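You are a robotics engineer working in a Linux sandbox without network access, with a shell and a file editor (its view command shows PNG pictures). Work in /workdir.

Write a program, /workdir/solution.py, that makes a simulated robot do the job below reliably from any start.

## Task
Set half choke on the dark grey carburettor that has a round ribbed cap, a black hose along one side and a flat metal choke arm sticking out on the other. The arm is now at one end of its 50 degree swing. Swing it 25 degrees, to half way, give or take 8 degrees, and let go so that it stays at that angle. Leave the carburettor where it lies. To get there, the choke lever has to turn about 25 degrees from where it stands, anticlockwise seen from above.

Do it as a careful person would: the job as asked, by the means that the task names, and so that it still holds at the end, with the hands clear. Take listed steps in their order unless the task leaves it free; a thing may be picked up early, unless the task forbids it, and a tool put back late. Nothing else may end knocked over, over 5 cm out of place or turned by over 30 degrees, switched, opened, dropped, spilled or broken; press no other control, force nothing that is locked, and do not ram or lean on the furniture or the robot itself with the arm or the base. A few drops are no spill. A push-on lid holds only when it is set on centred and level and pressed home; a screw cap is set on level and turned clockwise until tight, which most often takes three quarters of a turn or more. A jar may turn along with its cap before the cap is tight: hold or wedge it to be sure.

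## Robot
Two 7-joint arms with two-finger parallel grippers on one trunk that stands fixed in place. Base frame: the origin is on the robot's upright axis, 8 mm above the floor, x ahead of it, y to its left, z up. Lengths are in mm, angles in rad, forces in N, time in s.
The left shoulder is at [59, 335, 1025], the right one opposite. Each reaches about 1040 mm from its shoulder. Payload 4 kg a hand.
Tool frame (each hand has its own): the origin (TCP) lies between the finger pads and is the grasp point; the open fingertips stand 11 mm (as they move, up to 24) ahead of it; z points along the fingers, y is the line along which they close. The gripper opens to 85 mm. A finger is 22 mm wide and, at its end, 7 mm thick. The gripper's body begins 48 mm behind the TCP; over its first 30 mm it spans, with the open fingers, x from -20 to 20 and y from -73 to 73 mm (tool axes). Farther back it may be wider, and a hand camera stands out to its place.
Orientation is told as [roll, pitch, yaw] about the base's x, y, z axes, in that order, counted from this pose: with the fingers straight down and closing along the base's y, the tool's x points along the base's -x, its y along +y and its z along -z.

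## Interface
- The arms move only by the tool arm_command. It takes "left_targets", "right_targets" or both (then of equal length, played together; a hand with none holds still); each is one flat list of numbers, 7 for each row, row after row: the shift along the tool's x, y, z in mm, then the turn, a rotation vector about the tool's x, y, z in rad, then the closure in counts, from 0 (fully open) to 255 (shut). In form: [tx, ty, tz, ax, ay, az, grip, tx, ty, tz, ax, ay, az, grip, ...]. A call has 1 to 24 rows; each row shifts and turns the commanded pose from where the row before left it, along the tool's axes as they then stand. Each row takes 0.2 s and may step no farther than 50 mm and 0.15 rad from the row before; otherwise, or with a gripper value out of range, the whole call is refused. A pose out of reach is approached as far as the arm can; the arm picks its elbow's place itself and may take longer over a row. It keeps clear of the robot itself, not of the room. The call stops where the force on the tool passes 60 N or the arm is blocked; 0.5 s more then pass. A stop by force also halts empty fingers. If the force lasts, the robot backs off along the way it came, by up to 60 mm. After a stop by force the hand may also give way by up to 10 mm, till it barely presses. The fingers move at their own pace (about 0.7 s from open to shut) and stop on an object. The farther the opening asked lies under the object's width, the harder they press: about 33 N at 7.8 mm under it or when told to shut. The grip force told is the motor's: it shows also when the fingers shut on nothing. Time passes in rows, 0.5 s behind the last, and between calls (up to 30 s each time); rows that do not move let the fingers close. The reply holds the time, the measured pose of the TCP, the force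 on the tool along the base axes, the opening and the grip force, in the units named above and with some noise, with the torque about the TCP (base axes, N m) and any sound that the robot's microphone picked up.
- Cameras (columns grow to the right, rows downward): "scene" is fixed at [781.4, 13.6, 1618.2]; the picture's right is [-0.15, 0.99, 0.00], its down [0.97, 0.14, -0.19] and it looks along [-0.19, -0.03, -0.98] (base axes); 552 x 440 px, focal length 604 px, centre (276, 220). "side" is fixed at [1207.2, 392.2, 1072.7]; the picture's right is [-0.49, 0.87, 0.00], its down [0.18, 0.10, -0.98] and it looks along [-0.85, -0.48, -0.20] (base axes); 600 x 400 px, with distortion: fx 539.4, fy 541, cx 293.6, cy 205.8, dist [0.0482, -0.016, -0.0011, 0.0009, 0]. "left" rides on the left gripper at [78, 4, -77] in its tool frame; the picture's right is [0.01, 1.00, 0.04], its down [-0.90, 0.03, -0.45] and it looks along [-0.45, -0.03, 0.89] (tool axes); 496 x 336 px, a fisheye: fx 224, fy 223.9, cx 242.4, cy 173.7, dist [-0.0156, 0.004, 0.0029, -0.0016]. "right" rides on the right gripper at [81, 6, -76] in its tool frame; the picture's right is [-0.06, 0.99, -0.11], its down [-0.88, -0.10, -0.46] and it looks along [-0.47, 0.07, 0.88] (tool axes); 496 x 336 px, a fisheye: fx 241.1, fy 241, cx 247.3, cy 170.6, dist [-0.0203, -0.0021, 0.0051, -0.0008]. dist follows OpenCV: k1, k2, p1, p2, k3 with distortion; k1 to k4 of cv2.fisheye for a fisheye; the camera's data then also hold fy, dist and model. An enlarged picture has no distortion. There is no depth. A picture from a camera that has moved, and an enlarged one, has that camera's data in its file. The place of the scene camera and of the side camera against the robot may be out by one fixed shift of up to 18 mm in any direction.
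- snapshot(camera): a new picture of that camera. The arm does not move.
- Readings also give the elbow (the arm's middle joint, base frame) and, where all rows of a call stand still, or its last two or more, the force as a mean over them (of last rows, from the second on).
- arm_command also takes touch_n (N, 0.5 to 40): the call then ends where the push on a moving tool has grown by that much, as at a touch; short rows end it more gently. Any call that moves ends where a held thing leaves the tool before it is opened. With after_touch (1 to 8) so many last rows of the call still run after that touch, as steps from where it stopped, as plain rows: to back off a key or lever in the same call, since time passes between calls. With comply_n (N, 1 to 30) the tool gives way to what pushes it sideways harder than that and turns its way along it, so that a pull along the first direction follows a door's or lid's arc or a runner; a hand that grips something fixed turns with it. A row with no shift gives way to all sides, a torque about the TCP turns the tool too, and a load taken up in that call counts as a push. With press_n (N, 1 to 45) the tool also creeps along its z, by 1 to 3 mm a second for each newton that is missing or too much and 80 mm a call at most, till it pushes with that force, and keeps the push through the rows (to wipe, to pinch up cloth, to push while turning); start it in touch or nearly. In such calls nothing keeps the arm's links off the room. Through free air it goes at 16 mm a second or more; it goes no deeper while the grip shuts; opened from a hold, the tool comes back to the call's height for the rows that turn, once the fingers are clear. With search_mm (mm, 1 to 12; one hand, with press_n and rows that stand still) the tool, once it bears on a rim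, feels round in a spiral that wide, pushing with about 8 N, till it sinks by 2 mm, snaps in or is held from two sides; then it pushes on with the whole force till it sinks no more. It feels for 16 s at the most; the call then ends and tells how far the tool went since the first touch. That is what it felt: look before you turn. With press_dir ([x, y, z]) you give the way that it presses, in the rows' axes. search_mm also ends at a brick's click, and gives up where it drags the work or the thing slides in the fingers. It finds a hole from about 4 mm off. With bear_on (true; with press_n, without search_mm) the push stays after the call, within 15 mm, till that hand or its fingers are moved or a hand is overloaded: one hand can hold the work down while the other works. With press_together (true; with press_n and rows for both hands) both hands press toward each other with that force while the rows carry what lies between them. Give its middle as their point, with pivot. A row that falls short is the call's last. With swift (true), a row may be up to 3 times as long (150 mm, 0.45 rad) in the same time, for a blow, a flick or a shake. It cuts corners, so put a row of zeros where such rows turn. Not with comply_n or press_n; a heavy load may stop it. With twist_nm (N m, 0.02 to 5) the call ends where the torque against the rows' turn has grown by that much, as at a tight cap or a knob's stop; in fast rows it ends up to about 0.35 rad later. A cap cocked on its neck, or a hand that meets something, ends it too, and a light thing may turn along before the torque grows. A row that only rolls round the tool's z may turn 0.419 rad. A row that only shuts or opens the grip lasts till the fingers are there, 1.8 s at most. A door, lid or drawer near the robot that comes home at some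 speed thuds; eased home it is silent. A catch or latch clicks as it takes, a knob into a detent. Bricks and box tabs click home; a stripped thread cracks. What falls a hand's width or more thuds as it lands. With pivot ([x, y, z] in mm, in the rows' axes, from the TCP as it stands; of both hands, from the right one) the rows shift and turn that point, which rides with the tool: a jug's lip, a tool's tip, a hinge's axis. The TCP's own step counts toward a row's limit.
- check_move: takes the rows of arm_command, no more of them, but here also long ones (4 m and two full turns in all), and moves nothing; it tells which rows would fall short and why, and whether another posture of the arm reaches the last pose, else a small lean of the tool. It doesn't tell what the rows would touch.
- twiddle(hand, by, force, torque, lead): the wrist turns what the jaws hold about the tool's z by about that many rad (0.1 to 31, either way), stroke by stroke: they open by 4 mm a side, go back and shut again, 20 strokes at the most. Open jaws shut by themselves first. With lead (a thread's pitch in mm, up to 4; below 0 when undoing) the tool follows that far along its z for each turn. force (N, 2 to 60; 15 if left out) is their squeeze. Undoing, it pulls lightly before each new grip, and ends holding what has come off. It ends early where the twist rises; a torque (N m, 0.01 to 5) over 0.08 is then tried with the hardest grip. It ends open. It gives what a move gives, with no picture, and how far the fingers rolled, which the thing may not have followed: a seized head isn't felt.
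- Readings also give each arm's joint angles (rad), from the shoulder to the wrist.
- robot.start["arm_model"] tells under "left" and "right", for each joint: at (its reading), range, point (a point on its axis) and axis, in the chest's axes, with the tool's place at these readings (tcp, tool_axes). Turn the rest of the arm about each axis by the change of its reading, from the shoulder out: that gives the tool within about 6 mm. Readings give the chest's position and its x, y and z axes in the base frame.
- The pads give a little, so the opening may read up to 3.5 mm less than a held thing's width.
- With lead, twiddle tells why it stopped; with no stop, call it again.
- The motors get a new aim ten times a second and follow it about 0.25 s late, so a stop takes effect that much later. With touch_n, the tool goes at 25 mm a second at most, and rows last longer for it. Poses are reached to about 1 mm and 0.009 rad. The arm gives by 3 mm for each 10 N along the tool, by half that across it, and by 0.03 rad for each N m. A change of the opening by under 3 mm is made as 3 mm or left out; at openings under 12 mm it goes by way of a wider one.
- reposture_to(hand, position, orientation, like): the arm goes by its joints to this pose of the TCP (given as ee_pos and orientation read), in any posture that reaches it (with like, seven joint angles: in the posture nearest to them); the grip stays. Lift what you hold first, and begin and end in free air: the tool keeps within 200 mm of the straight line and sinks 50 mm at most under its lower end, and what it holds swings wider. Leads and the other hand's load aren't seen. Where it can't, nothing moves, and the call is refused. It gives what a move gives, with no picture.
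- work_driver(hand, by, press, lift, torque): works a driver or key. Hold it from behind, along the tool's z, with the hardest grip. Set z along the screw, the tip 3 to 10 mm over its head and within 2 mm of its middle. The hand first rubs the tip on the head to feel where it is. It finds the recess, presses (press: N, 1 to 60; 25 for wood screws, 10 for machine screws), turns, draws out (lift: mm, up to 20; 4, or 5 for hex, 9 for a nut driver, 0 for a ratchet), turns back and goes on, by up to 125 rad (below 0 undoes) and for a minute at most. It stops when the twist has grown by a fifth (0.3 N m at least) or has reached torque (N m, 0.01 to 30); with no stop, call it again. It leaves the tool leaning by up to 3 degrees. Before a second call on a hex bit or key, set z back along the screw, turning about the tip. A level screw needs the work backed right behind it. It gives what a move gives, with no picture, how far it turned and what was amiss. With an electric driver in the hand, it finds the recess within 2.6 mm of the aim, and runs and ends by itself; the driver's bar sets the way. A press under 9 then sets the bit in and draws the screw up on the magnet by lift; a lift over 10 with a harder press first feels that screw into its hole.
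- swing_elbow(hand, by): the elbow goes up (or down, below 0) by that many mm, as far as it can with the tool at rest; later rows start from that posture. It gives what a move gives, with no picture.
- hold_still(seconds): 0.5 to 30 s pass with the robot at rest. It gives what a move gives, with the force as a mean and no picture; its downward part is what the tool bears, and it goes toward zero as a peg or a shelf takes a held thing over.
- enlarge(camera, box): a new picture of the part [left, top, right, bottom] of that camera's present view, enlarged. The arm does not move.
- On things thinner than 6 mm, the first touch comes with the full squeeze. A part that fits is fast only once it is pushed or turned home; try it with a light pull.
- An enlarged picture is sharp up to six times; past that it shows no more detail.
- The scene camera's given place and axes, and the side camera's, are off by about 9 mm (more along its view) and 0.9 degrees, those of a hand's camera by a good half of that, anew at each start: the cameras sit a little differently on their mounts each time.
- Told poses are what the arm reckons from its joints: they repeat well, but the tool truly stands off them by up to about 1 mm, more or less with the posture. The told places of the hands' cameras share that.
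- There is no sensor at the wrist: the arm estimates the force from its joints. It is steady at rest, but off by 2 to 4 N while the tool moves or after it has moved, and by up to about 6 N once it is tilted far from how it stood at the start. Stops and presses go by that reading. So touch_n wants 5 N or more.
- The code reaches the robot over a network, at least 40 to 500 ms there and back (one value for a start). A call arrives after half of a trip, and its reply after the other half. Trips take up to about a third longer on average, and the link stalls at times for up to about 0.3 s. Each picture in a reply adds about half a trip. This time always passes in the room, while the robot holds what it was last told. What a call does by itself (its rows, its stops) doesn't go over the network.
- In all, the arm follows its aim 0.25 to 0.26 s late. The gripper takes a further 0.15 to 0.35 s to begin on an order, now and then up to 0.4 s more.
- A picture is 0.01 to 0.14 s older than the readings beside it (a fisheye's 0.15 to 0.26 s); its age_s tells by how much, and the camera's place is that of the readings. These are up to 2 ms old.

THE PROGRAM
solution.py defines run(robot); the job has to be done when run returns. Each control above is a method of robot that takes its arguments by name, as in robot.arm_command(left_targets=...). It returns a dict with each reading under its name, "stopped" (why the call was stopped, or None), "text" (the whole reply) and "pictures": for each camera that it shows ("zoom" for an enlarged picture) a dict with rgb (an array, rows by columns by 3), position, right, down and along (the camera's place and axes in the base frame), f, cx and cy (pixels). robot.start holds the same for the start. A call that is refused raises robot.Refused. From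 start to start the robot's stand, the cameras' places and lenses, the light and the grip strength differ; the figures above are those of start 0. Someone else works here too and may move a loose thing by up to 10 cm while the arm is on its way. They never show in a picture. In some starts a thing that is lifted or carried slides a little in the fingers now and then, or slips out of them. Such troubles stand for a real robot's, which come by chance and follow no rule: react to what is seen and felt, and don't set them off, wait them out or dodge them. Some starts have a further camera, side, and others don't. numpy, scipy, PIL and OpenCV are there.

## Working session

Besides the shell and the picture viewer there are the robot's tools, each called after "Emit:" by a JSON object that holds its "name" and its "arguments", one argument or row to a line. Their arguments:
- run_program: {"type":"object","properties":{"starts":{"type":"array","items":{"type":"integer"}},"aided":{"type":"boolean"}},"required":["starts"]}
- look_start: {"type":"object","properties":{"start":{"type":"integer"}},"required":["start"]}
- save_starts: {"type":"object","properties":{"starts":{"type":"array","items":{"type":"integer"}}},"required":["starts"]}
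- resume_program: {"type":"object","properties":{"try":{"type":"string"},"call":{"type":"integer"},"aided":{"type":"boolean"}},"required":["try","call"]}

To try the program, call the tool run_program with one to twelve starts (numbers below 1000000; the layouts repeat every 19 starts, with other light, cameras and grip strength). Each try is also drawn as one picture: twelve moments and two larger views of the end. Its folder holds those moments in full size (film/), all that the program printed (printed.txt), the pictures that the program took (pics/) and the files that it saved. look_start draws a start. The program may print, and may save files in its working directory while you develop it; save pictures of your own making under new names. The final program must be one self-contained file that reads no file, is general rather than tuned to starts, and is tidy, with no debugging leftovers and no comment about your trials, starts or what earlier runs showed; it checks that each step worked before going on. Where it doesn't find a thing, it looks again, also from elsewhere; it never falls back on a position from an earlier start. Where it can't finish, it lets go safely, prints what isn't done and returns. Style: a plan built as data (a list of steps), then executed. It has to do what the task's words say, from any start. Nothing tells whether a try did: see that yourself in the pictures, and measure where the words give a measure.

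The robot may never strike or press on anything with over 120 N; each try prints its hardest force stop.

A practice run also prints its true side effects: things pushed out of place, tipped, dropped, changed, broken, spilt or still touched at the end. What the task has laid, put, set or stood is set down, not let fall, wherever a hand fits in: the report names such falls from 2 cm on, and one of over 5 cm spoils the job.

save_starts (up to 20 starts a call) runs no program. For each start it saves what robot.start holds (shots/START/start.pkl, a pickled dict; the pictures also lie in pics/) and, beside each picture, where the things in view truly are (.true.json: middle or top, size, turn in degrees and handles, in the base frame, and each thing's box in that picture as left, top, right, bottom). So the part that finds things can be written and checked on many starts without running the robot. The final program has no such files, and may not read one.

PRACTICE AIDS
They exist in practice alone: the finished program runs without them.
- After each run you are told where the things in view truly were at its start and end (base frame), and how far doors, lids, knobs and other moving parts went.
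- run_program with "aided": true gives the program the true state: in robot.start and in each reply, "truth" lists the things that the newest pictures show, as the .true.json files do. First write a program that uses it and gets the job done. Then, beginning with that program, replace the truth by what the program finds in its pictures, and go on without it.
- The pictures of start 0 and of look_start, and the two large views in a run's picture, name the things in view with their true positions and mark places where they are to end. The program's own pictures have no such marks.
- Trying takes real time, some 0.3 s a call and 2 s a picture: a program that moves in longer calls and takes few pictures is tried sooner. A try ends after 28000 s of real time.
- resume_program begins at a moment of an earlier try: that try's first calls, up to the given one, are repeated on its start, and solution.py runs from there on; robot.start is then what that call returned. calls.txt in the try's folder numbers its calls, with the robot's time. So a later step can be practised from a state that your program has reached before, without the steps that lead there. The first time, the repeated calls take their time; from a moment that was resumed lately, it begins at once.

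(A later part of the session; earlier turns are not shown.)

```bash
cd /workdir && ls && wc -l final.py && cat final.py
```

```text
ba.py
final.py
fing.py
kin.py
lib.py
m0.py
mont.py
my
pics
runs
shots
solution.py
start0
tv.py
tv2.py
vis0.py
709 final.py
"""Set half choke on the carburettor.

One hand steadies the loose carburettor by resting its fingertips on the throat's rim. The
other swings the choke arm with its shut fingertips, stroke by stroke, and measures the arm's
angle against the body with its camera after each stroke. Lengths are in mm, angles in degrees.
"""
from collections import namedtuple
from itertools import product

import cv2
import numpy as np
from scipy.spatial.transform import Rotation

HALF_CHOKE = 25.0
FULL_SWING = 50.0
AIM_WITHIN = 2.5
ACCEPT_WITHIN = 5.5
ATTEMPTS = 4
STROKES = 6

Pose = namedtuple("Pose", "at axes")
Outline = namedtuple("Outline", "point tangent radius bright")


class Setback(Exception):
    """A step did not have the effect that it should have."""


# ---------------------------------------------------------------- geometry

UP = np.array([0.0, 0.0, 1.0])
FINGERS_DOWN = np.diag([-1.0, 1.0, -1.0])


def unit(vectors):
    return vectors / np.linalg.norm(vectors, axis=-1, keepdims=True)


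def turn(degrees, axis=UP):
    return Rotation.from_rotvec(np.multiply.outer(np.radians(degrees), axis)).as_matrix()


def bearing(vector):
    return np.degrees(np.arctan2(vector[1], vector[0]))


def place(pose, points):
    return np.asarray(points) @ pose.axes.T + pose.at


def shifted(pose, by):
    return Pose(pose.at + by, pose.axes)


def apart(one, other):
    """The distance and the angle between two poses."""
    angle = Rotation.from_matrix(one.axes.T @ other.axes).magnitude()
    return np.linalg.norm(one.at - other.at), np.degrees(angle)


def lattice(*spans):
    """All combinations of steps about zero; each span is (limit, step)."""
    return np.array(list(product(*(np.arange(-far, far + step / 2, step) for far, step in spans))))


def level(z, corners):
    return [(x, y, z) for x, y in corners]


def circle(centre, radius, sides):
    return centre + turn(np.linspace(0, 360, sides + 1)) @ [radius, 0, 0]


def trace(paths, spacing):
    """Sample paths into an outline.

    A path is (corners, radius, bright). With radius 0 it is an edge that runs anticlockwise round
    its face, otherwise the axis of a tube. bright is 1 where the inside is lighter than what lies
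    round it, -1 where it is darker and 0 where it may be either.
    """
    rows = []
    for corners, radius, bright in paths:
        corners = np.array(corners, float)
        for way in (corners, corners[::-1]) if radius else (corners,):
            for start, end in zip(way[:-1], way[1:]):
                count = max(1, round(np.linalg.norm(end - start) / spacing))
                rows += [[*(start + part * (end - start)), *unit(end - start), radius, bright]
                         for part in (np.arange(count) + 0.5) / count]
    rows = np.array(rows)
    return Outline(rows[:, :3], rows[:, 3:6], rows[:, 6], rows[:, 7])


# ---------------------------------------------------------------- shapes

# The carburettor's own frame: origin on the choke arm's pivot, x from the cap to the bowl, z up.
THROAT = np.array([34.1, -18.0, 15.0])
RIM_INNER, RIM_OUTER = 13.0, 15.7
MIDDLE = np.array([20.0, -7.0, 0.0])
BODY_PARTS = {
    "rim, outside": (circle(THROAT, RIM_OUTER, 24), 0, 1),
    "rim, inside": (circle(THROAT, RIM_INNER, 24), 0, -1),
    "upper plate": (level(3.8, [(-6.1, -25.4), (0.1, -31.9), (16.2, -36.6), (20.1, -31.9),
                                (14.0, -27.2), (0.9, -24.7), (-2.0, -15.9), (-1.9, -9.9),
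                                (-7.5, -7.0)]), 0, 1),
    "lower plate": (level(0.9, [(-9.6, -7.9), (-4.6, 13.7), (-9.8, 8.9), (-15.8, -11.8),
                                (-12.8, -25.8), (-6.8, -33.9), (-4.0, -32.0), (-5.6, -27.9)]), 0, 1),
    "pivot screw": (circle((0, 0, 4.8), 2.2, 10), 0, 0),
    "plate screw": (circle((-6.8, -11.9, 4.8), 3.6, 12), 0, 0),
    "hose": ([(8.2, -44.4, -18.3), (11.8, -47.7, -11.8), (18.1, -49.7, -4.8), (28.3, -51.2, 0.5),
              (40.7, -51.9, 3.1), (58.0, -50.9, 5.4), (78.9, -50.8, 6.3)], 3.1, -1),
    "cap": ([(-35.0, -16.2, -24.1), (-22.0, -16.2, -24.1)], 18.4, 0),
    "brass stub": ([(22.1, 26.2, -32.7), (24.8, 18.2, -30.3)], 3.0, 0),
    "bowl": (level(-7.1, [(73.7, -43.3), (76.8, -39.3), (77.1, 8.3), (75.6, 12.5),
                          (71.8, 15.6)]), 0, 0),
    "bowl flange": (level(-4.4, [(65.4, 19.6), (48.5, 19.7)]), 0, 0),
    "lug": (level(-0.8, [(43.4, 0.7), (48.0, 1.0), (48.1, 15.6), (43.8, 16.0)]), 0, -1),
}
BODY = trace(BODY_PARTS.values(), 1.5)
FLANK = trace([([(-14, 20, -12), (2, 21, -10), (10, 20, -4), (20, 8, 0), (30, 19, -6),
                 (48, 19, -1)], 0, 0)], 3)

# The choke arm at the start of its swing.
ARM = trace([(level(2.8, [(2.4, -2.0), (8.1, 10.5), (13.5, 39.9), (10.7, 41.8), (-0.8, 11.5),
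                          (-1.9, 3.0)]), 0, 0)], 0.8)
ARM_WAY = unit(np.array([12.1, 40.8, 0.0]))
STROKE_RADIUS = 35.0
STROKE_DEPTH = 7.0

# The gripper in its tool frame: the light strips and the front edges of the open pads, the shut
# fingers as boxes (middle, half size), and the whole hand as balls (middle, radius).
PADS = trace([
    ([(11, 43.9, 7), (11, 43.9, -26.4), (11, 49.2, -26.4), (11, 49.2, -1)], 0, 1),
    ([(11, -49.2, -1), (11, -49.2, -26.4), (11, -43.9, -26.4), (11, -43.9, 7)], 0, 1),
    ([(11, 49.2, 8), (11, 42.5, 8)], 0, 0),
    ([(11, -42.5, 8), (11, -49.2, 8)], 0, 0),
    ([(6, 42.6, 11), (-6, 42.6, 11)], 0, -1),
    ([(-6, -42.6, 11), (6, -42.6, 11)], 0, -1),
], 1.8)
FINGER_BOXES = np.array([[(0, 0, 5), (10, 6.2, 18.3)], [(0, 0, 2), (7, 12, 15)]])
FINGER_HALF_WIDTH, FINGER_LENGTH = 11.0, 24.0
HAND_BALLS = np.array([
    (0, 14, 5, 16), (0, -14, 5, 16), (0, 25, -28, 20), (0, -25, -28, 20), (0, 50, -62, 20),
    (0, -50, -62, 20), (0, 0, -75, 38), (0, 0, -120, 46), (0, 0, -170, 50), (0, 0, -230, 50),
    (0, 0, -310, 70), (80, 0, -85, 28)], float)
WRIST = np.array([0.0, 0.0, -310.0])
OPEN, RIM_GRIP, SHUT = 0, 186, 255


# ---------------------------------------------------------------- vision

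class Picture:
    """A picture with its camera's model."""

    def __init__(self, data):
        self.data = data
        self.at = np.array(data["position"], float)
        self.axes = np.array([data["right"], data["down"], data["along"]], float).T
        self.size = np.array(data["rgb"].shape[1::-1])
        self.tone = np.log(data["rgb"].astype(np.float32) + 20)

    def project(self, points):
        data = self.data
        x, y, z = np.moveaxis((points - self.at) @ self.axes, -1, 0)
        if data.get("model") == "fisheye":
            radius = np.hypot(x, y) + 1e-9
            angle = np.arctan2(radius, z)
            gain = angle * np.polyval([*data["dist"][::-1], 1], angle ** 2) / radius
        else:
            gain = 1 / np.maximum(z, 1e-3)
            k1, k2 = data.get("dist", (0, 0))[:2]
            square = np.minimum((x * x + y * y) * gain ** 2, 2)
            gain = gain * (1 + k1 * square + k2 * square ** 2)
        return np.stack([data["cx"] + data["f"] * gain * x,
                         data["cy"] + data.get("fy", data["f"]) * gain * y], axis=-1)

    def pixels_per_mm(self, point):
        middle, *beside = self.project(point + np.array([(0, 0, 0), (1, 0, 0), (0, 1, 0)]))
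        return np.sqrt(abs(np.linalg.det(beside - middle)))

    def shows(self, pixels):
        return ((pixels > 2) & (pixels < self.size - 3)).all(axis=-1)

    def blurred(self, pixels):
        return cv2.GaussianBlur(self.tone, (0, 0), float(np.clip(pixels, 0.6, 8)))


def sample(image, pixels):
    return cv2.remap(image, pixels.astype(np.float32), None, cv2.INTER_LINEAR,
                     borderMode=cv2.BORDER_REPLICATE)


def match(picture, outline, at, axes, slack):
    """How well the picture's edges follow the outline (1 at best), for each of many poses."""
    at, axes = np.reshape(at, (-1, 1, 3)), np.reshape(axes, (-1, 3, 3)).transpose(0, 2, 1)
    points, tangents = outline.point @ axes + at, outline.tangent @ axes
    points = points + outline.radius[:, None] * unit(np.cross(tangents, picture.at - points))
    pixels = picture.project(points)
    along = unit(picture.project(points + 0.1 * tangents) - pixels + 1e-12)
    blur = max(0.6, slack * picture.pixels_per_mm(points.mean(axis=(0, 1))))
    down, right = (sample(slope, pixels) for slope in np.gradient(picture.blurred(blur), axis=(0, 1)))
    inward = right * along[..., 1:] - down * along[..., :1]
    lengthwise = right * along[..., :1] + down * along[..., 1:]
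    across, astray = (inward ** 2).mean(axis=-1), (lengthwise ** 2).mean(axis=-1)
    whole = across + astray + (0.025 / np.hypot(1, blur)) ** 2
    agreement = np.where(outline.bright == 0, (across - astray) / whole,
                         outline.bright * inward.mean(axis=-1) * across / whole ** 1.5)
    return (agreement * picture.shows(pixels)).mean(axis=1)


def edge_planes(picture, outline, pose, reach):
    """For each outline point, the plane through the camera and the nearest edge, and its weight."""
    points, tangents = place(pose, outline.point), outline.tangent @ pose.axes.T
    outward = unit(np.cross(tangents, picture.at - points))
    points = points + outline.radius[:, None] * outward
    scale, step = picture.pixels_per_mm(points.mean(axis=0)), reach / 12
    offsets = np.arange(-14, 15) * step
    line = points[:, None] + offsets[:, None] * outward[:, None]
    image = picture.blurred(reach * scale / 10)
    profile = np.mean([sample(image, picture.project(line + slide * tangents[:, None]))
                       for slide in (-0.5, 0, 0.5)], axis=0)
    slope = (profile[:, :-2] - profile[:, 2:]) / (2 * step * scale)
    bright = outline.bright[:, None]
    strength = np.where(bright == 0, np.sqrt((slope ** 2).mean(axis=2)),
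                        np.maximum(bright * slope.mean(axis=2), 0))
    before, here, after, offsets = strength[:, :-2], strength[:, 1:-1], strength[:, 2:], offsets[2:-2]
    merit = here * (here >= before) * (here > after) * np.exp(-1.5 * (offsets / reach) ** 2)
    crest = offsets + step * (after - before) / (2 * np.abs(2 * here - before - after) + 1e-9)
    found = points + np.take_along_axis(crest, merit.argmax(axis=1)[:, None], axis=1) * outward
    weight = merit.max(axis=1) ** 2 / (merit.max(axis=1) ** 2 + 0.02 ** 2)
    return unit(np.cross(tangents, picture.at - found)), weight * picture.shows(picture.project(points))


def fit(picture, outline, pose, axis=UP):
    """Shift the pose, and turn it about the axis, till the outline lies on the picture's edges."""
    pixel = 1 / picture.pixels_per_mm(pose.at)
    for reach in np.maximum((2.5, 1.8, 1.2, 0.8), 2 * pixel):
        normals, weight = edge_planes(picture, outline, pose, reach)
        for _ in range(6):
            spokes = outline.point @ pose.axes.T
            misses = ((spokes + pose.at - picture.at) * normals).sum(axis=1) + outline.radius
            slopes = np.column_stack([normals, np.radians(np.cross(spokes, normals) @ axis)])
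            weighted = slopes.T * weight / (1 + (5 * misses / reach) ** 2)
            change = -np.linalg.solve(weighted @ slopes + 0.01 * np.eye(4), weighted @ misses)
            pose = Pose(pose.at + change[:3], turn(change[3], axis) @ pose.axes)
    return match(picture, outline, *pose, slack=0.4)[0], pose


def best_fit(picture, outline, at, axes, axis=UP):
    """Fit the outline from the best of many poses. Gives the score and the pose."""
    scores = match(picture, outline, at, axes, slack=1.0)
    at, axes = np.broadcast_to(at, (len(scores), 3)), np.broadcast_to(axes, (len(scores), 3, 3))
    return fit(picture, outline, Pose(at[scores.argmax()], axes[scores.argmax()]), axis)


def rim_candidates(picture, centre, spread, count):
    """Places within centre +- spread where the picture shows a level light ring of the rim's size."""
    x, y = np.meshgrid(np.arange(-spread[0], spread[0]), np.arange(-spread[1], spread[1]))
    plane = centre + np.dstack([x, y, 0 * x])
    pixels = picture.project(plane)
    top_view = sample(picture.blurred(0.6 * picture.pixels_per_mm(centre)).mean(axis=2), pixels)
    slopes = np.array(np.gradient(top_view))
    slopes *= picture.shows(pixels) / np.sqrt((slopes ** 2).sum(axis=0) + 0.03 ** 2)
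    spokes = np.mgrid[-36:37, -36:37]
    radius = np.hypot(*spokes) + 1e-9
    share = min(spread[2] / (picture.at[2] - centre[2]), 0.5)
    depths = np.exp(np.arange(np.log(1 - share), np.log(1 + share) + 0.02, 0.04))
    responses = []
    for depth in depths:
        ring = np.exp(-(radius - RIM_INNER / depth) ** 2) - np.exp(-(radius - RIM_OUTER / depth) ** 2)
        kernels = spokes / radius * ring / np.abs(ring).sum()
        responses.append(sum(cv2.filter2D(s, -1, k) for s, k in zip(slopes, kernels)))
    response, depth = np.max(responses, axis=0), depths[np.argmax(responses, axis=0)]
    peaks = response == cv2.dilate(response, np.ones((15, 15)))
    places = picture.at + (plane[peaks] - picture.at) * depth[peaks, None]
    return places[np.argsort(-response[peaks])[:count]]


def search(picture, centre, spread, count):
    """Scores and poses of what may be the carburettor, at any turn, the best first."""
    tries = lattice((180, 2), (0.06, 0.03))
    axes = turn(tries[:, 0])
    finds = [best_fit(picture, BODY, rim + tries[:, 1:] * (rim - picture.at) - axes @ THROAT, axes)
             for rim in rim_candidates(picture, centre, spread, count)]
    return sorted(finds, key=lambda find: -find[0])


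def track(picture, body):
    """The score and the pose of the carburettor close to where it was."""
    tries = lattice((6, 1.5), (6, 1.5), (14, 2))
    axes = turn(tries[:, 2]) @ body.axes
    return best_fit(picture, BODY, place(body, THROAT) + tries * (1, 1, 0) - axes @ THROAT, axes)


def choke_angle(picture, body):
    """How far the choke arm stands from the start of its swing."""
    angles = np.arange(-6, FULL_SWING + 6, 0.2)
    scores = match(picture, ARM, body.at, body.axes @ turn(angles), slack=0.4)
    angle = angles[scores.argmax()]
    if scores.max() < max(0.3, 1.25 * scores[abs(angles - angle) > 4].max()):
        raise Setback("the choke arm can't be made out")
    return angle


def mount_error(picture, tool):
    """The score, and the tool's frame as its own camera shows it within the frame as told."""
    sight = unit(picture.at - tool.at)
    sideways = tool.axes[:, 1]
    tries = lattice((24, 3), (15, 1.5), (15, 1.5)) @ [sight, sideways, np.cross(sight, sideways)]
    score, seen = best_fit(picture, PADS, tool.at + tries, tool.axes, sight)
    return score, Pose(tool.axes.T @ (seen.at - tool.at), tool.axes.T @ seen.axes)


# ---------------------------------------------------------------- the robot

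SIDE = {"left": 1, "right": -1}
OTHER = {"left": "right", "right": "left"}


class Rig:
    """The robot's moves in the base frame, and its pictures with the mounts' errors taken out."""

    def __init__(self, robot):
< truncated lines 341-403 >
..., 0, picture.size - 24)
        high = np.clip(pixels.max(axis=0), low + 24, picture.size)
        reply = self.robot.enlarge(camera=camera, box=[int(side) for side in (*low, *high)])
        return self.corrected(camera, reply["pictures"]["zoom"])

    def corrected(self, camera, data):
        picture = Picture(data)
        if camera in self.mount:
            tool, error = self.pose(camera), self.mount[camera]
            undo = tool.axes @ error.axes.T @ tool.axes.T
            picture.at = tool.at + undo @ (picture.at - place(tool, error.at))
            picture.axes = undo @ picture.axes
        return picture


# ---------------------------------------------------------------- where the hands go

EASY_STRETCH, FULL_STRETCH = 685.0, 722.0
REACHABLE = (np.array([780.0, 0.0, 830.0]), (300, 460, 120))
LOOKOUTS = [(690, 150, 1010), (680, -120, 1010), (760, 0, 1010), (720, 330, 1010)]
READY_JOINTS = {True: [-0.1, 0.4, -0.3, 1.8, -0.3, 0.4, 0.7],
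                False: [-0.1, 0.4, -0.3, 1.8, -0.4, 0.5, -2.2]}


def attitude(heading, lean, camera_up=True):
    """Tool axes with the fingers leaning from the vertical toward a heading, closing level."""
    return turn(heading) @ turn(-lean, (0, 1, 0)) @ turn(180 * camera_up) @ FINGERS_DOWN


def ready_pose(hand, camera_up):
    heading = -SIDE[hand] * (35 if camera_up else 45)
    return Pose(np.array([575.0, SIDE[hand] * 210.0, 995.0]), attitude(heading, 35, camera_up))


def lookout_pose(rig, hand, at):
    """A pose at this place with the camera on top, leaning no more than the reach asks."""
    heading = bearing(at - rig.shoulder[hand]) - SIDE[hand] * 15
    for back, lean in product(range(0, 200, 20), range(40, 61, 5)):
        pose = Pose(at - turn(heading) @ (back, 0, 0), attitude(heading, lean))
        if rig.stretch(hand, [pose]) < EASY_STRETCH + 15:
            return pose
    raise Setback("the place to look from is out of reach")


def stroke_pose(body, axes, angle, sense, gap=0.0):
    """The pose at which the shut fingers stand gap behind the arm at this angle."""
    arm = Pose(body.at, body.axes @ turn(angle))
    way = arm.axes @ ARM_WAY
    onward = sense * np.cross(UP, way)
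    lowest_edge = axes @ (-FINGER_HALF_WIDTH, 0, FINGER_LENGTH)
    at = body.at + STROKE_RADIUS * way - STROKE_DEPTH * UP - lowest_edge
    points, drift = (place(arm, ARM.point) - at) @ axes, -onward @ axes + 1e-9
    touches = []
    for middle, half in FINGER_BOXES:
        passes = np.sort([(middle - half - points) / drift, (middle + half - points) / drift], axis=0)
        enters, leaves = passes[0].max(axis=1), passes[1].min(axis=1)
        touches += list(enters[enters < leaves])
    return Pose(at + (min(touches) - gap) * onward, axes)


def reading_pose(body, axes):
    """The pose from which the camera sees the choke arm beyond the shut fingertips."""
    tip = place(body, turn(HALF_CHOKE) @ ARM_WAY * 42)
    return Pose(tip + 38 * UP - 38 * unit(axes[:, 2] * (1, 1, 0)), axes)


def holding_pose(body, axes):
    """The pose at which the two fingertips' lower edges lie across the throat's rim."""
    return Pose(place(body, THROAT) - axes @ (FINGER_HALF_WIDTH, 0, FINGER_LENGTH), axes)


def room_to_body(body, pose):
    points = (place(body, np.vstack([BODY.point, FLANK.point])) - pose.at) @ pose.axes
    fingers = [np.linalg.norm(np.maximum(abs(points - middle) - half, 0), axis=1).min()
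               for middle, half in FINGER_BOXES]
    hand = np.linalg.norm(points[:, None] - HAND_BALLS[2:, :3], axis=2) - HAND_BALLS[2:, 3]
    return min(*fingers, hand.min())


def room_between(one, other):
    middles, radii = HAND_BALLS[:, :3], HAND_BALLS[:, 3]
    distances = np.linalg.norm(place(one, middles)[:, None] - place(other, middles), axis=2)
    return (distances - radii[:, None] - radii).min()


def choose_attitudes(rig, worker, body):
    """Tool axes for the working and the holding hand: in reach, clear of the body and each other."""
    def strain(hand, poses, lean):
        stretch = rig.stretch(hand, poses)
        if stretch > FULL_STRETCH:
            return np.inf
        return (max(stretch - EASY_STRETCH, 0) / 12) ** 2 + ((lean - 40) / 12) ** 2

    holder, working, holding = OTHER[worker], [], []
    for inward, lean in product(range(-10, 71, 5), range(35, 61, 5)):
        heading = bearing(body.at - rig.shoulder[worker]) - SIDE[worker] * inward
        axes = attitude(heading, lean)
        poses = [stroke_pose(body, axes, 0, 1, gap=5), stroke_pose(body, axes, HALF_CHOKE + 5, 1)]
        room = min(room_to_body(body, pose) for pose in poses)
        poses += [shifted(pose, 25 * UP) for pose in poses] + [reading_pose(body, axes)]
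        cost = strain(worker, poses, lean) + ((inward - 15) / 20) ** 2 + max(6 - room, 0) ** 2
        if np.isfinite(cost) and room > 2:
            working.append((cost, poses))
        heading = bearing(body.at - rig.shoulder[holder]) - SIDE[holder] * inward
        pose = holding_pose(body, attitude(heading, lean, camera_up=False))
        poses = [pose, shifted(pose, 25 * UP)]
        cost = strain(holder, poses, lean) + ((inward - 30) / 20) ** 2
        if np.isfinite(cost) and inward >= 10:
            holding.append((cost, poses))
    pairs = []
    for (work_cost, work), (hold_cost, hold) in product(working, holding):
        room = min(room_between(pose, hold[0]) for pose in work[1:])
        if room > 8:
            cost = work_cost + hold_cost + (max(30 - room, 0) / 5) ** 2
            pairs.append((cost, work[0].axes, hold[0].axes))
    if not pairs:
        raise Setback("the two hands can't reach the carburettor together")
    return min(pairs, key=lambda pair: pair[0])[1:]


# ---------------------------------------------------------------- the job

class Job:
    """What is known of the carburettor, and the steps of the plan."""

    def __init__(self, robot):
        self.rig = Rig(robot)
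        self.worker = self.holder = None
        self.work_axes = self.hold_axes = None
        self.body = self.angle = None
        self.engaged = []
        self.press = 11.0

    def locate(self, camera, centre, spread):
        """Look for the carburettor within centre +- spread. Gives its enlarged picture, or None."""
        picture = self.rig.look(camera)
        for score, pose in search(picture, centre, spread, 8)[:3]:
            if score > 0.2:
                zoom = self.rig.zoom(camera, picture, place(pose, MIDDLE), 70)
                score, pose = search(zoom, place(pose, THROAT), (30, 30, spread[2]), 1)[0]
                if score > 0.45:
                    self.body = pose
                    return zoom
        return None

    def take_roles(self, worker):
        """Bring the arms into their working postures and calibrate the worker's camera on its pads."""
        rig = self.rig
        if worker != self.worker:
            self.withdraw()
            for hand in (worker, OTHER[worker]):
                rig.reposture(hand, ready_pose(hand, hand == worker), READY_JOINTS[hand == worker])
            self.worker, self.holder = worker, OTHER[worker]
        for offset in ((0, 0, 0), (70, 0, 0), (40, SIDE[worker] * 80, 30)):
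            if worker not in rig.mount:
                rig.move(worker, shifted(ready_pose(worker, True), offset), grip=OPEN)
                picture, tool = rig.look(worker), rig.pose(worker)
                score, error = mount_error(rig.zoom(worker, picture, place(tool, (11, 0, -9)), 68), tool)
                if score > 0.6:
                    rig.mount[worker] = error
        if worker not in rig.mount:
            raise Setback("the hand camera does not show its own fingers")

    def reach_in(self, hand, *poses, **options):
        if hand not in self.engaged:
            self.engaged.append(hand)
        self.rig.move(hand, *poses, **options)

    def look_from_above(self, height, spread):
        """Stand the open working hand over the carburettor and locate it, following it if it moved."""
        for _ in range(3):
            before = self.body
            over = place(before, (0, 8, height))
            self.reach_in(self.worker, lookout_pose(self.rig, self.worker, over), grip=OPEN)
            zoom = self.locate(self.worker, place(before, THROAT), spread)
            if zoom is None:
                raise Setback("the hand camera does not show the carburettor where it was")
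            if np.linalg.norm((self.body.at - before.at)[:2]) < 0.25 * height:
                return zoom
        raise Setback("the carburettor does not lie still")

    def read_choke(self):
        """Measure the body's pose and the arm's angle from beside the holding hand."""
        rig, before = self.rig, self.body
        zoom = rig.zoom(self.worker, rig.look(self.worker), place(before, (15, 3, 0)), 62)
        score, body = track(zoom, before)
        if score < 0.28 or abs(body.at[2] - before.at[2]) > 4:
            raise Setback("the carburettor is no longer seen where it was")
        self.body, self.angle = body, choke_angle(zoom, body)

    def bear_down(self):
        """Aim the holding hand below the rim, so that the arm's give makes a light steady push."""
        rig, hand = self.rig, self.holder
        rim_height = holding_pose(self.body, self.hold_axes).at[2]
        drop = rig.aim[hand].at[2] - rim_height + self.press
        force = rig.upward_force(hand)
        rig.move(hand, shifted(rig.aim[hand], -drop * UP), step=2, within=self.press + 6)
        if abs(rig.pose(hand).at[2] - rim_height) > 4 or rig.upward_force(hand) < force + 3:
            raise Setback("the holding fingers did not come to rest on the rim")

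    def stroke(self, goal, sense):
        """Dip the shut fingers behind the arm, sweep them round its pivot, and lift them out."""
        rig, hand = self.rig, self.worker

        def behind(angle, gap=0.0):
            return stroke_pose(self.body, self.work_axes, angle, sense, gap)

        entry, leave = behind(self.angle, gap=5), behind(goal, gap=7)
        arc = np.linspace(self.angle, goal, int(abs(goal - self.angle) / 2) + 2)
        rig.move(hand, shifted(entry, 25 * UP), step=20, grip=SHUT)
        rig.move(hand, entry, step=5, within=3, touch_n=8)
        self.angle = None
        rig.move(hand, *map(behind, arc), step=2, within=10)
        rig.move(hand, leave, step=3)
        rig.move(hand, shifted(leave, 25 * UP), reading_pose(self.body, self.work_axes), step=12)

    def find_carburettor(self):
        if self.locate("scene", *REACHABLE):
            return
        self.take_roles(self.worker or "left")
        for x, y, z in LOOKOUTS:
            at = np.array([x, SIDE[self.worker] * y, z], float)
            self.reach_in(self.worker, lookout_pose(self.rig, self.worker, at), grip=OPEN)
            if self.locate(self.worker, *REACHABLE):
                return
        raise Setback("no camera shows the carburettor")

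    def ready_hands(self):
        arm_way = self.body.axes @ turn(HALF_CHOKE / 2) @ ARM_WAY
        self.take_roles("left" if arm_way[1] > 0 else "right")

    def inspect(self):
        self.look_from_above(135, (170, 170, 70))
        zoom = self.look_from_above(58, (150, 150, 15))
        self.angle = choke_angle(zoom, self.body)

    def steady_body(self):
        rig = self.rig
        self.work_axes, self.hold_axes = choose_attitudes(rig, self.worker, self.body)
        on_rim = holding_pose(self.body, self.hold_axes)
        rig.move(self.worker, reading_pose(self.body, self.work_axes), grip=SHUT)
        way_in = shifted(on_rim, 25 * UP - 50 * self.hold_axes[:, 2])
        self.reach_in(self.holder, way_in, shifted(on_rim, 20 * UP), grip=RIM_GRIP)
        rig.move(self.holder, shifted(on_rim, 8 * UP), step=5, touch_n=8)
        self.read_choke()
        if apart(on_rim, holding_pose(self.body, self.hold_axes))[0] > 3:
            raise Setback("the carburettor has moved")
        self.bear_down()

    def swing_choke(self):
        lag = {1: 0.0, -1: 0.0}
        self.read_choke()
        for _ in range(STROKES):
            angle, body = self.angle, self.body
            missing = HALF_CHOKE - angle
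            if abs(missing) <= AIM_WITHIN:
                return
            sense = 1 if missing > 0 else -1
            reserve = 9 if abs(missing) > 18 and not lag[sense] else 0
            goal = HALF_CHOKE + sense * (lag[sense] - reserve)
            self.stroke(goal, sense)
            self.read_choke()
            lag[sense] = float(np.clip(sense * (goal - self.angle), -AIM_WITHIN, 14))
            if apart(body, self.body)[1] > 3 and self.press < 25:
                self.press += 9
                self.bear_down()
        if abs(self.angle - HALF_CHOKE) > ACCEPT_WITHIN:
            raise Setback("the choke arm does not follow the fingers")

    def let_go(self):
        rig, hand = self.rig, self.holder
        rig.move(hand, shifted(rig.aim[hand], (self.press + 15) * UP), step=3)
        self.retire(hand)

    def check_choke(self):
        zoom = self.look_from_above(58, (150, 150, 15))
        self.angle = choke_angle(zoom, self.body)
        if abs(self.angle - HALF_CHOKE) > ACCEPT_WITHIN:
            raise Setback("the choke arm did not stay at half way")

    def retire(self, hand):
        """Lift a hand clear of the carburettor and take it back to its ready pose."""
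        rig = self.rig
        ready = ready_pose(hand, hand == self.worker)
        if self.body is not None and rig.aim[hand].at[2] < self.body.at[2] + 55:
            rise = self.body.at[2] + 55 - rig.aim[hand].at[2]
            rig.move(hand, shifted(rig.aim[hand], rise * UP), step=6, within=20)
        rig.move(hand, shifted(rig.aim[hand], -50 * rig.aim[hand].axes[:, 2]), ready, within=30)
        self.engaged.remove(hand)

    def withdraw(self):
        for hand in self.engaged * 2:
            try:
                if hand in self.engaged:
                    self.retire(hand)
            except (Setback, self.rig.robot.Refused) as trouble:
                print(f"Withdrawing the {hand} hand: {trouble}")


PLAN = [
    ("find the carburettor", Job.find_carburettor),
    ("ready the hands", Job.ready_hands),
    ("inspect the carburettor from close by", Job.inspect),
    ("steady its body", Job.steady_body),
    ("swing the choke arm to half way", Job.swing_choke),
    ("let go", Job.let_go),
    ("check that the choke arm stays", Job.check_choke),
]


def run(robot):
    job = Job(robot)
    for _ in range(ATTEMPTS):
        try:
            for name, step in PLAN:
                step(job)
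        except (Setback, robot.Refused) as trouble:
            print(f"Could not {name}: {trouble}")
        else:
            print(f"Half choke is set: the arm stands at {job.angle:.1f} degrees.")
            return
        finally:
            job.withdraw()
    seen = "its angle is not known" if job.angle is None else f"last seen at {job.angle:.1f} degrees"
    print(f"Not done: the choke arm is not confirmed at half way ({seen}).")
```

```bash
cd /workdir && sed -n 336,410p final.py; cat lib.py; tail -60 solution.py
```

```text
        return self.reading.get(hand + "_mean force", self.reading[hand + "_contact_force"])[2]

    def stretch(self, hand, poses):
        """The wrist's greatest distance from the shoulder at these poses."""
        return max(np.linalg.norm(place(pose, WRIST) - self.shoulder[hand]) for pose in poses)

    def move(self, hand, *poses, step=30, grip=None, within=6, **options):
        """Go through the poses on straight lines, settle, and check that the hand got there."""
        settling = 2 if grip in (None, self.grip[hand]) else 6
        self.grip[hand] = self.grip[hand] if grip is None else grip
        rows = []
        for goal in poses:
            at, axes = self.aim[hand]
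            twist = Rotation.from_matrix(axes.T @ goal.axes).as_rotvec()
            count = int(max(np.linalg.norm(goal.at - at) / step, np.linalg.norm(twist) / 0.08)) + 1
            for _ in range(count):
                rows.append([*axes.T @ (goal.at - at) / count, *twist / count, self.grip[hand]])
                axes = axes @ Rotation.from_rotvec(twist / count).as_matrix()
            self.aim[hand] = goal
        rows += [[0] * 6 + [self.grip[hand]]] * settling
        for part in np.array_split(np.array(rows, float), (len(rows) + 23) // 24):
            self.reading = self.robot.arm_command(**{hand + "_targets": part.ravel().tolist()}, **options)
            if self.reading["stopped"] or "out of reach" in self.reading["text"]:
                break
        self.confirm(hand, within)

    def reposture(self, hand, goal, like):
        orientation = Rotation.from_matrix(goal.axes @ FINGERS_DOWN).as_euler("xyz")
        where = dict(hand=hand, position=goal.at.tolist(), orientation=orientation.tolist())
        try:
            self.reading = self.robot.reposture_to(like=like, **where)
        except self.robot.Refused:
            self.reading = self.robot.reposture_to(**where)
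        self.aim[hand] = goal
        self.confirm(hand, 6)

    def confirm(self, hand, within):
        distance, angle = apart(self.pose(hand), self.aim[hand])
        if self.reading["stopped"] or distance > within or angle > 4:
            self.aim[hand] = self.pose(hand)
            raise Setback(self.reading["stopped"] or f"the {hand} hand fell {distance:.0f} mm short")

    def look(self, camera):
        self.reading = self.robot.snapshot(camera=camera)
        return self.corrected(camera, self.reading["pictures"][camera])

    def zoom(self, camera, picture, centre, radius):
        """An enlarged picture of a level disc that the picture shows."""
        pixels = picture.project(circle(centre, radius, 12))
        low = np.clip(pixels.min(axis=0), 0, picture.size - 24)
        high = np.clip(pixels.max(axis=0), low + 24, picture.size)
        reply = self.robot.enlarge(camera=camera, box=[int(side) for side in (*low, *high)])
        return self.corrected(camera, reply["pictures"]["zoom"])

    def corrected(self, camera, data):
        picture = Picture(data)
        if camera in self.mount:
            tool, error = self.pose(camera), self.mount[camera]
            undo = tool.axes @ error.axes.T @ tool.axes.T
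            picture.at = tool.at + undo @ (picture.at - place(tool, error.at))
            picture.axes = undo @ picture.axes
        return picture


# ---------------------------------------------------------------- where the hands go

EASY_STRETCH, FULL_STRETCH = 685.0, 722.0
REACHABLE = (np.array([780.0, 0.0, 830.0]), (300, 460, 120))
LOOKOUTS = [(690, 150, 1010), (680, -120, 1010), (760, 0, 1010), (720, 330, 1010)]
READY_JOINTS = {True: [-0.1, 0.4, -0.3, 1.8, -0.3, 0.4, 0.7],
                False: [-0.1, 0.4, -0.3, 1.8, -0.4, 0.5, -2.2]}


def attitude(heading, lean, camera_up=True):
    """Tool axes with the fingers leaning from the vertical toward a heading, closing level."""
import numpy as np, cv2, pickle
from scipy.spatial.transform import Rotation as Rot
DOWN=np.diag([-1.,1.,-1.])
def rz(a): return Rot.from_euler('z',a).as_matrix()
def pose_of(r,h): return np.array(r[h+'_ee_pos'],float), Rot.from_euler('xyz',r[h+'_orientation']).as_matrix()@DOWN
def project(p,P):
    P=np.asarray(P,float); d=P-np.asarray(p['position'])
    x=d@np.asarray(p['right']);y=d@np.asarray(p['down']);z=d@np.asarray(p['along'])
    m=p.get('model')
    if m=='fisheye':
        r=np.hypot(x,y)+1e-9;t=np.arctan2(r,z);k=p['dist']
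        s=t*(1+k[0]*t**2+k[1]*t**4+k[2]*t**6+k[3]*t**8)/r;a,b=x*s,y*s
    else:
        a,b=x/z,y/z
        if m=='radial':
            k1,k2,p1,p2,k3=p['dist'];q=a*a+b*b;g=1+k1*q+k2*q*q+k3*q**3
            a,b=a*g+2*p1*a*b+p2*(q+2*a*a),b*g+p1*(q+2*b*b)+2*p2*a*b
    return np.stack([p['cx']+p['f']*a,p['cy']+p.get('fy',p['f'])*b],-1)
class Bot:
    def __init__(s,robot):
        s.r=robot;s.last=robot.start;s.cmd={h:pose_of(robot.start,h) for h in('left','right')};s.grip={'left':0,'right':0}
        s.truth={};s.shots=[];s.verbose=False
        s.note(robot.start)
    def note(s,r):
        t=r.get('truth')
        if t:
            if isinstance(t,dict): t=t.get('things',t)
            for th in t: s.truth[th['name']]=th
    def rows(s,h,p,R,step=45,turn=.14,grip=None):
        p0,R0=s.cmd[h];p=np.asarray(p,float)
        if grip is not None: s.grip[h]=grip
        v=Rot.from_matrix(R0.T@R).as_rotvec()
        n=max(1,int(np.ceil(max(np.linalg.norm(p-p0)/step,np.linalg.norm(v)/turn))))
        out=[];Rc=R0
        for i in range(n):
            out.append([*(Rc.T@(p-p0)/n),*(v/n),s.grip[h]]);Rc=Rc@Rot.from_rotvec(v/n).as_matrix()
        s.cmd[h]=(p,R);return out
    def go(s,h,p,R,step=45,turn=.14,grip=None,still=0,**kw):
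        rows=s.rows(h,p,R,step,turn,grip)+[[0]*6+[s.grip[h]]]*still
        for i in range(0,len(rows),24):
            r=s.r.arm_command(**{h+'_targets':[float(x) for q in rows[i:i+24] for x in q]},**kw)
            s.last=r;s.note(r)
            if r['stopped']: print('STOP',r['stopped']);s.cmd[h]=pose_of(r,h);break
        pp,RR=pose_of(r,h)
        if not r['stopped'] and (np.linalg.norm(pp-p)>8 or np.linalg.norm(Rot.from_matrix(RR.T@R).as_rotvec())>.06) and 'press_n' not in kw: print(r['text']);raise RuntimeError('short')
        if s.verbose: print(h,'t',r['time_s'],'err',np.round(pp-p,1),round(np.linalg.norm(Rot.from_matrix(RR.T@R).as_rotvec()),3),'F',r[h+'_contact_force'],'w',r[h+'_width'],r[h+'_grip_force'],np.round(r[h+'_joint angles'],1))
        return r
    def zoom(s,cam,pic,P,rad,tag=''):
        c=project(pic,P);half=rad*pic['f']/np.linalg.norm(np.asarray(P)-pic['position'])
        H,W=pic['rgb'].shape[:2]
        box=[int(max(0,c[0]-half)),int(max(0,c[1]-half)),int(min(W,c[0]+half)),int(min(H,c[1]+half))]
        r=s.r.enlarge(camera=cam,box=box);s.note(r);z=r['pictures']['zoom']
        s.shots.append(dict(tag=tag,cam=cam,pic=z,truth=dict(s.truth),left=pose_of(s.last,'left'),right=pose_of(s.last,'right'),width=s.last['left_width']))
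        return z
    def ready(s):
        for h,p,R,like in (('left',[590,190,990],lean(-.6,.6),[-.07,.4,-.3,1.77,-.28,.42,.65]),('right',[560,-230,990],lean(.8,.6,np.pi),[-.07,.4,-.3,1.77,-.4,.5,-2.2])):
            o=Rot.from_matrix(R@DOWN).as_euler('xyz')
            r=s.r.reposture_to(hand=h,position=p,orientation=o.tolist(),like=like);s.last=r
            s.cmd[h]=(np.array(p,float),R)
            print('ready',h,r['time_s'],r['stopped'],np.round(pose_of(r,h)[0]-p,1),np.round(r[h+'_joint angles'],1))
    def snap(s,cam,tag=''):
        r=s.r.snapshot(camera=cam);s.note(r);z=r['pictures'][cam]
        s.shots.append(dict(tag=tag,cam=cam,pic=z,truth=dict(s.truth),left=pose_of(s.last,'left'),right=pose_of(s.last,'right'),width=s.last['left_width']))
        return z
    def save(s): pickle.dump(s.shots,open('shots.pkl','wb'))
def lean(az,tilt,roll=0):
    return rz(az)@Rot.from_euler('y',-tilt).as_matrix()@rz(np.pi)@DOWN@rz(roll)
def contact(C,yaw,ang,R,s,gap=0,r0=40,dep=8):
    Q=rz(yaw+ang);u=Q@[np.cos(1.28),np.sin(1.28),0];m=s*np.cross([0,0,1],u)
    p=C+u*r0-[0,0,dep]-R@[-11,0,24]-m*40
    o=(LP@Q.T+C-p)@R;d=-R.T@m;best=99
    for lo,hi in BOX:
        t=np.sort([(lo-o)/d,(hi-o)/d],0);a=t[0].max(1);e=t[1].min(1)
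        if (a<e).any(): best=min(best,a[a<e].min())
    return p+m*(best-gap)
def run(robot):
  b=Bot(robot)
  try:
    C=np.array(b.truth['choke lever']['pivot'])
    b.zoom('scene',robot.start['pictures']['scene'],C+[20,-10,0],85,'scene')
    b.ready()
    b.snap('left','ready')
    R=lean(np.radians(-45),np.radians(42))
    def state(tag):
        p=b.snap('left',tag+'raw')
        L=b.truth['choke lever'];K=b.truth['ribbed carburettor cap']
        print(tag,L['now'],L['pivot'],L['axis'][:2],K['yaw'],b.last['right_contact_force'])
        b.zoom('left',p,np.array(L['pivot'])+[15,0,0],68,tag)
        return np.array(L['pivot']),np.radians(K['yaw']+90),p
    b.go('left',C+[-20,30,110],R,still=2)
    C,a,p=state('high')
    b.zoom('left',p,b.cmd['left'][0],60,'open')
    b.go('left',C+[0,15,48],R,still=2)
    C,a,p=state('low')
    V=C+rz(a)@[-5,50,45]
    b.go('left',V,R,grip=255,still=5)
    b.zoom('left',b.snap('left'),V,30,'shut')
    T=C+rz(a)@[34,-18,15]
    R2=lean(np.radians(52),np.radians(45),np.pi)
    P=T-R2@[11,0,24]
    b.go('right',P+[0,0,25],R2,grip=186)
    b.go('right',P+[0,0,4],R2,step=8)
    for dz in (-8,):
        r=b.go('right',P+[0,0,dz],R2,step=2,still=3);print(dz,r['right_mean force'],np.round(r['right_ee_pos']-P,1))
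    state('held')
    log=[]
    for goal,r0,dep in ((12,40,8),(26,36,8),(40,36,11),(28,36,8),(14,32,8),(4,36,11),(25,33,8)):
        now=b.truth['choke lever']['now'];s=np.sign(goal-now)
        E=contact(C,a,np.radians(now),R,s,6,r0,dep)
        b.go('left',E+[0,0,22],R,grip=255,still=3)
        r=b.go('left',E,R,step=8,still=3);F0=np.array(r['left_mean force']);o=[]
        for k in np.linspace(now,goal,4):
            r=b.go('left',contact(C,a,np.radians(k),R,s,0,r0,dep),R,step=1.5,still=3)
            b.zoom('side',robot.start['pictures']['side'],C+[5,36,0],25,'side')
            t=b.truth['choke lever']['now'];o.append(round(float((k-t)*s),1))
            log.append((goal,r0,dep,s,k,t,pose_of(r,'left'),b.cmd['left'],C,a))
        print(goal,r0,dep,'lag',o,np.round(r['left_ee_pos']-b.cmd['left'][0],1),np.round(r['left_mean force']-F0,1))
        E=contact(C,a,np.radians(goal),R,s,5,r0,dep)
        b.go('left',E,R,step=3)
        b.go('left',E+[0,0,22],R,step=12)
        b.snap('left')
    pickle.dump(log,open('log.pkl','wb'))
    b.go('right',P+[0,0,25],R2,step=6)
    b.go('right',P+[-60,-80,60],R2)
    b.go('left',C+[0,15,48],R,still=2)
    state('end')
  finally: b.save()
```

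```bash
cd /workdir && sed -n 318,337p final.py; cat mont.py; cat shots/0/pics/*scene*.true.json | head -c 2500; ls runs/007 runs/007/*|head -40
```

```text
class Rig:
    """The robot's moves in the base frame, and its pictures with the mounts' errors taken out."""

    def __init__(self, robot):
        self.robot = robot
        self.reading = robot.start
        self.aim = {hand: self.pose(hand) for hand in SIDE}
        self.grip = dict.fromkeys(SIDE, OPEN)
        self.mount = {}
        chest = np.array(robot.start["chest position"])
        self.shoulder = {hand: chest + robot.start["arm_model"][hand]["point"][1] for hand in SIDE}

    def pose(self, hand):
        axes = Rotation.from_euler("xyz", self.reading[hand + "_orientation"]).as_matrix()
        return Pose(np.array(self.reading[hand + "_ee_pos"], float), axes @ FINGERS_DOWN)

    def upward_force(self, hand):
        return self.reading.get(hand + "_mean force", self.reading[hand + "_contact_force"])[2]

import sys,cv2,numpy as np
def mont(ims,cols,out,size=None):
    if size: ims=[cv2.resize(i,None,fx=size/max(i.shape[:2]),fy=size/max(i.shape[:2]),interpolation=cv2.INTER_AREA if size<max(i.shape[:2]) else cv2.INTER_CUBIC) for i in ims]
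    H=max(i.shape[0] for i in ims);W=max(i.shape[1] for i in ims);rows=(len(ims)+cols-1)//cols
    M=np.zeros((rows*H,cols*W,3),np.uint8)
    for k,i in enumerate(ims):
        if i.ndim==2: i=np.dstack([i]*3)
        M[k//cols*H:k//cols*H+i.shape[0],k%cols*W:k%cols*W+i.shape[1]]=i
    cv2.imwrite(out,M)
if __name__=='__main__':
    mont([cv2.imread(f) for f in sys.argv[4:]],int(sys.argv[2]),sys.argv[1],int(sys.argv[3]))
{"time_s": 0.0, "things": [{"name": "choke lever", "centre": [809.0, -1.0, 830.0], "handles": [[813.0, 14.0, 828.0]], "moves": "turns", "axis": [0.0, 0.0, 1.0], "pivot": [805.0, -22.0, 829.0], "now": 0.0, "shut_open": [0.0, 50.0], "box": [235, 347, 271, 363]}, {"name": "ribbed carburettor cap", "centre": [777.0, -40.0, 804.0], "size": [37.0, 37.0, 19.0], "yaw": -86.0, "tilt": 90, "foot_top_z": [786.0, 823.0], "box": [214, 317, 243, 334]}, {"name": "idle screw", "centre": [804.0, -66.0, 812.0], "handles": [[804.0, -66.0, 812.0]], "moves": "turns", "axis": [-0.08, 1.0, 0.0], "pivot": [804.0, -60.0, 812.0], "now": 0.0, "shut_open": [0.0, 720.0], "box": [203, 339, 214, 347]}, {"name": "choke plate", "centre": [840.0, -38.0, 829.0], "moves": "turns", "axis": [0.08, -1.0, 0.0], "pivot": [840.0, -38.0, 829.0], "now": 0.0, "shut_open": [0.0, 85.0], "box": [211, 374, 230, 379]}, {"name": "slide in the throat", "centre": [830.0, -38.0, 804.0], "moves": "slides", "axis": [-1.0, -0.08, 0.0], "now": 0.0, "shut_open": [0.0, 1.0], "box": [214, 367, 230, 385]}, {"name": "lever-choke carburettor", "centre": [833.0, -34.0, 808.0], "size": [82.0, 72.0, 107.0], "yaw": -86.0, "tilt": 90, "foot_top_z": [772.0, 844.0], "box": [187, 332, 259, 414]}, {"name": "wire brush", "centre": [893.0, 317.0, 792.0], "size": [266.0, 30.0, 40.0], "yaw": -66.0, "tilt": 0, "foot_top_z": [772.0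, 813.0], "handles": [[862.0, 387.0, 805.0]]}]}ls: cannot access 'runs/007': No such file or directory
ls: cannot access 'runs/007/*': No such file or directory
```

```bash
cd /workdir && ls runs | head -50; ls runs/$(ls runs | tail -1); python3 - <<'E'
import pickle
s=pickle.load(open('shots/0/start.pkl','rb'))
print(s.keys()); print(s['arm_model']['left'])
E
```

```text
002_start0
003_start0
003_start1
003_start10
003_start2
004_start0
004_start1
004_start2
005_start3
006_start11
006_start14
006_start2
006_start5
006_start6
006_start7
007_start12
007_start18
007_start5
calls.txt
film
film.png
log.pkl
pics
printed.txt
shots.pkl
solution.py
dict_keys(['stopped', 'text', 'time_s', 'left_ee_pos', 'left_orientation', 'left_contact_force', 'left_ft_torque', 'left_width', 'left_grip_force', 'left_joint angles', 'left_elbow', 'right_ee_pos', 'right_orientation', 'right_contact_force', 'right_ft_torque', 'right_width', 'right_grip_force', 'right_joint angles', 'right_elbow', 'chest position', 'chest axes', 'pictures', 'arm_model'])
{'at': [-0.2159, 0.52587, -0.73531, 1.57254, 0.37141, 1.18508, 2.54766], 'range': [[-3.05433, 3.05433], [-2.19911, 2.19911], [-3.05433, 3.05433], [0.03491, 2.53073], [-3.05433, 3.05433], [-2.04204, 2.04204], [-3.05433, 3.05433]], 'point': [[60.0, 330.0, -128.4], [58.8, 335.2, 0.0], [160.6, 364.1, 182.0], [261.2, 381.3, 366.1], [418.9, 267.9, 290.3], [500.3, 212.9, 250.7], [500.6, 212.5, 83.2]], 'axis': [[0.0, 0.0, -1.0], [-0.2143, 0.9768, 0.0], [0.4903, 0.1076, 0.8649], [0.4078, 0.8487, -0.3367], [0.7694, -0.518, -0.3738], [0.5584, 0.8295, -0.0002], [0.002, -0.0016, -1.0]], 'slides': [False, False, False, False, False, False, False], 'tcp': [500.9, 212.3, -58.8], 'tool_axes': [[-1.0, -0.0015, -0.002], [-0.0015, 1.0, -0.0016], [0.002, -0.0016, -1.0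]]}
```

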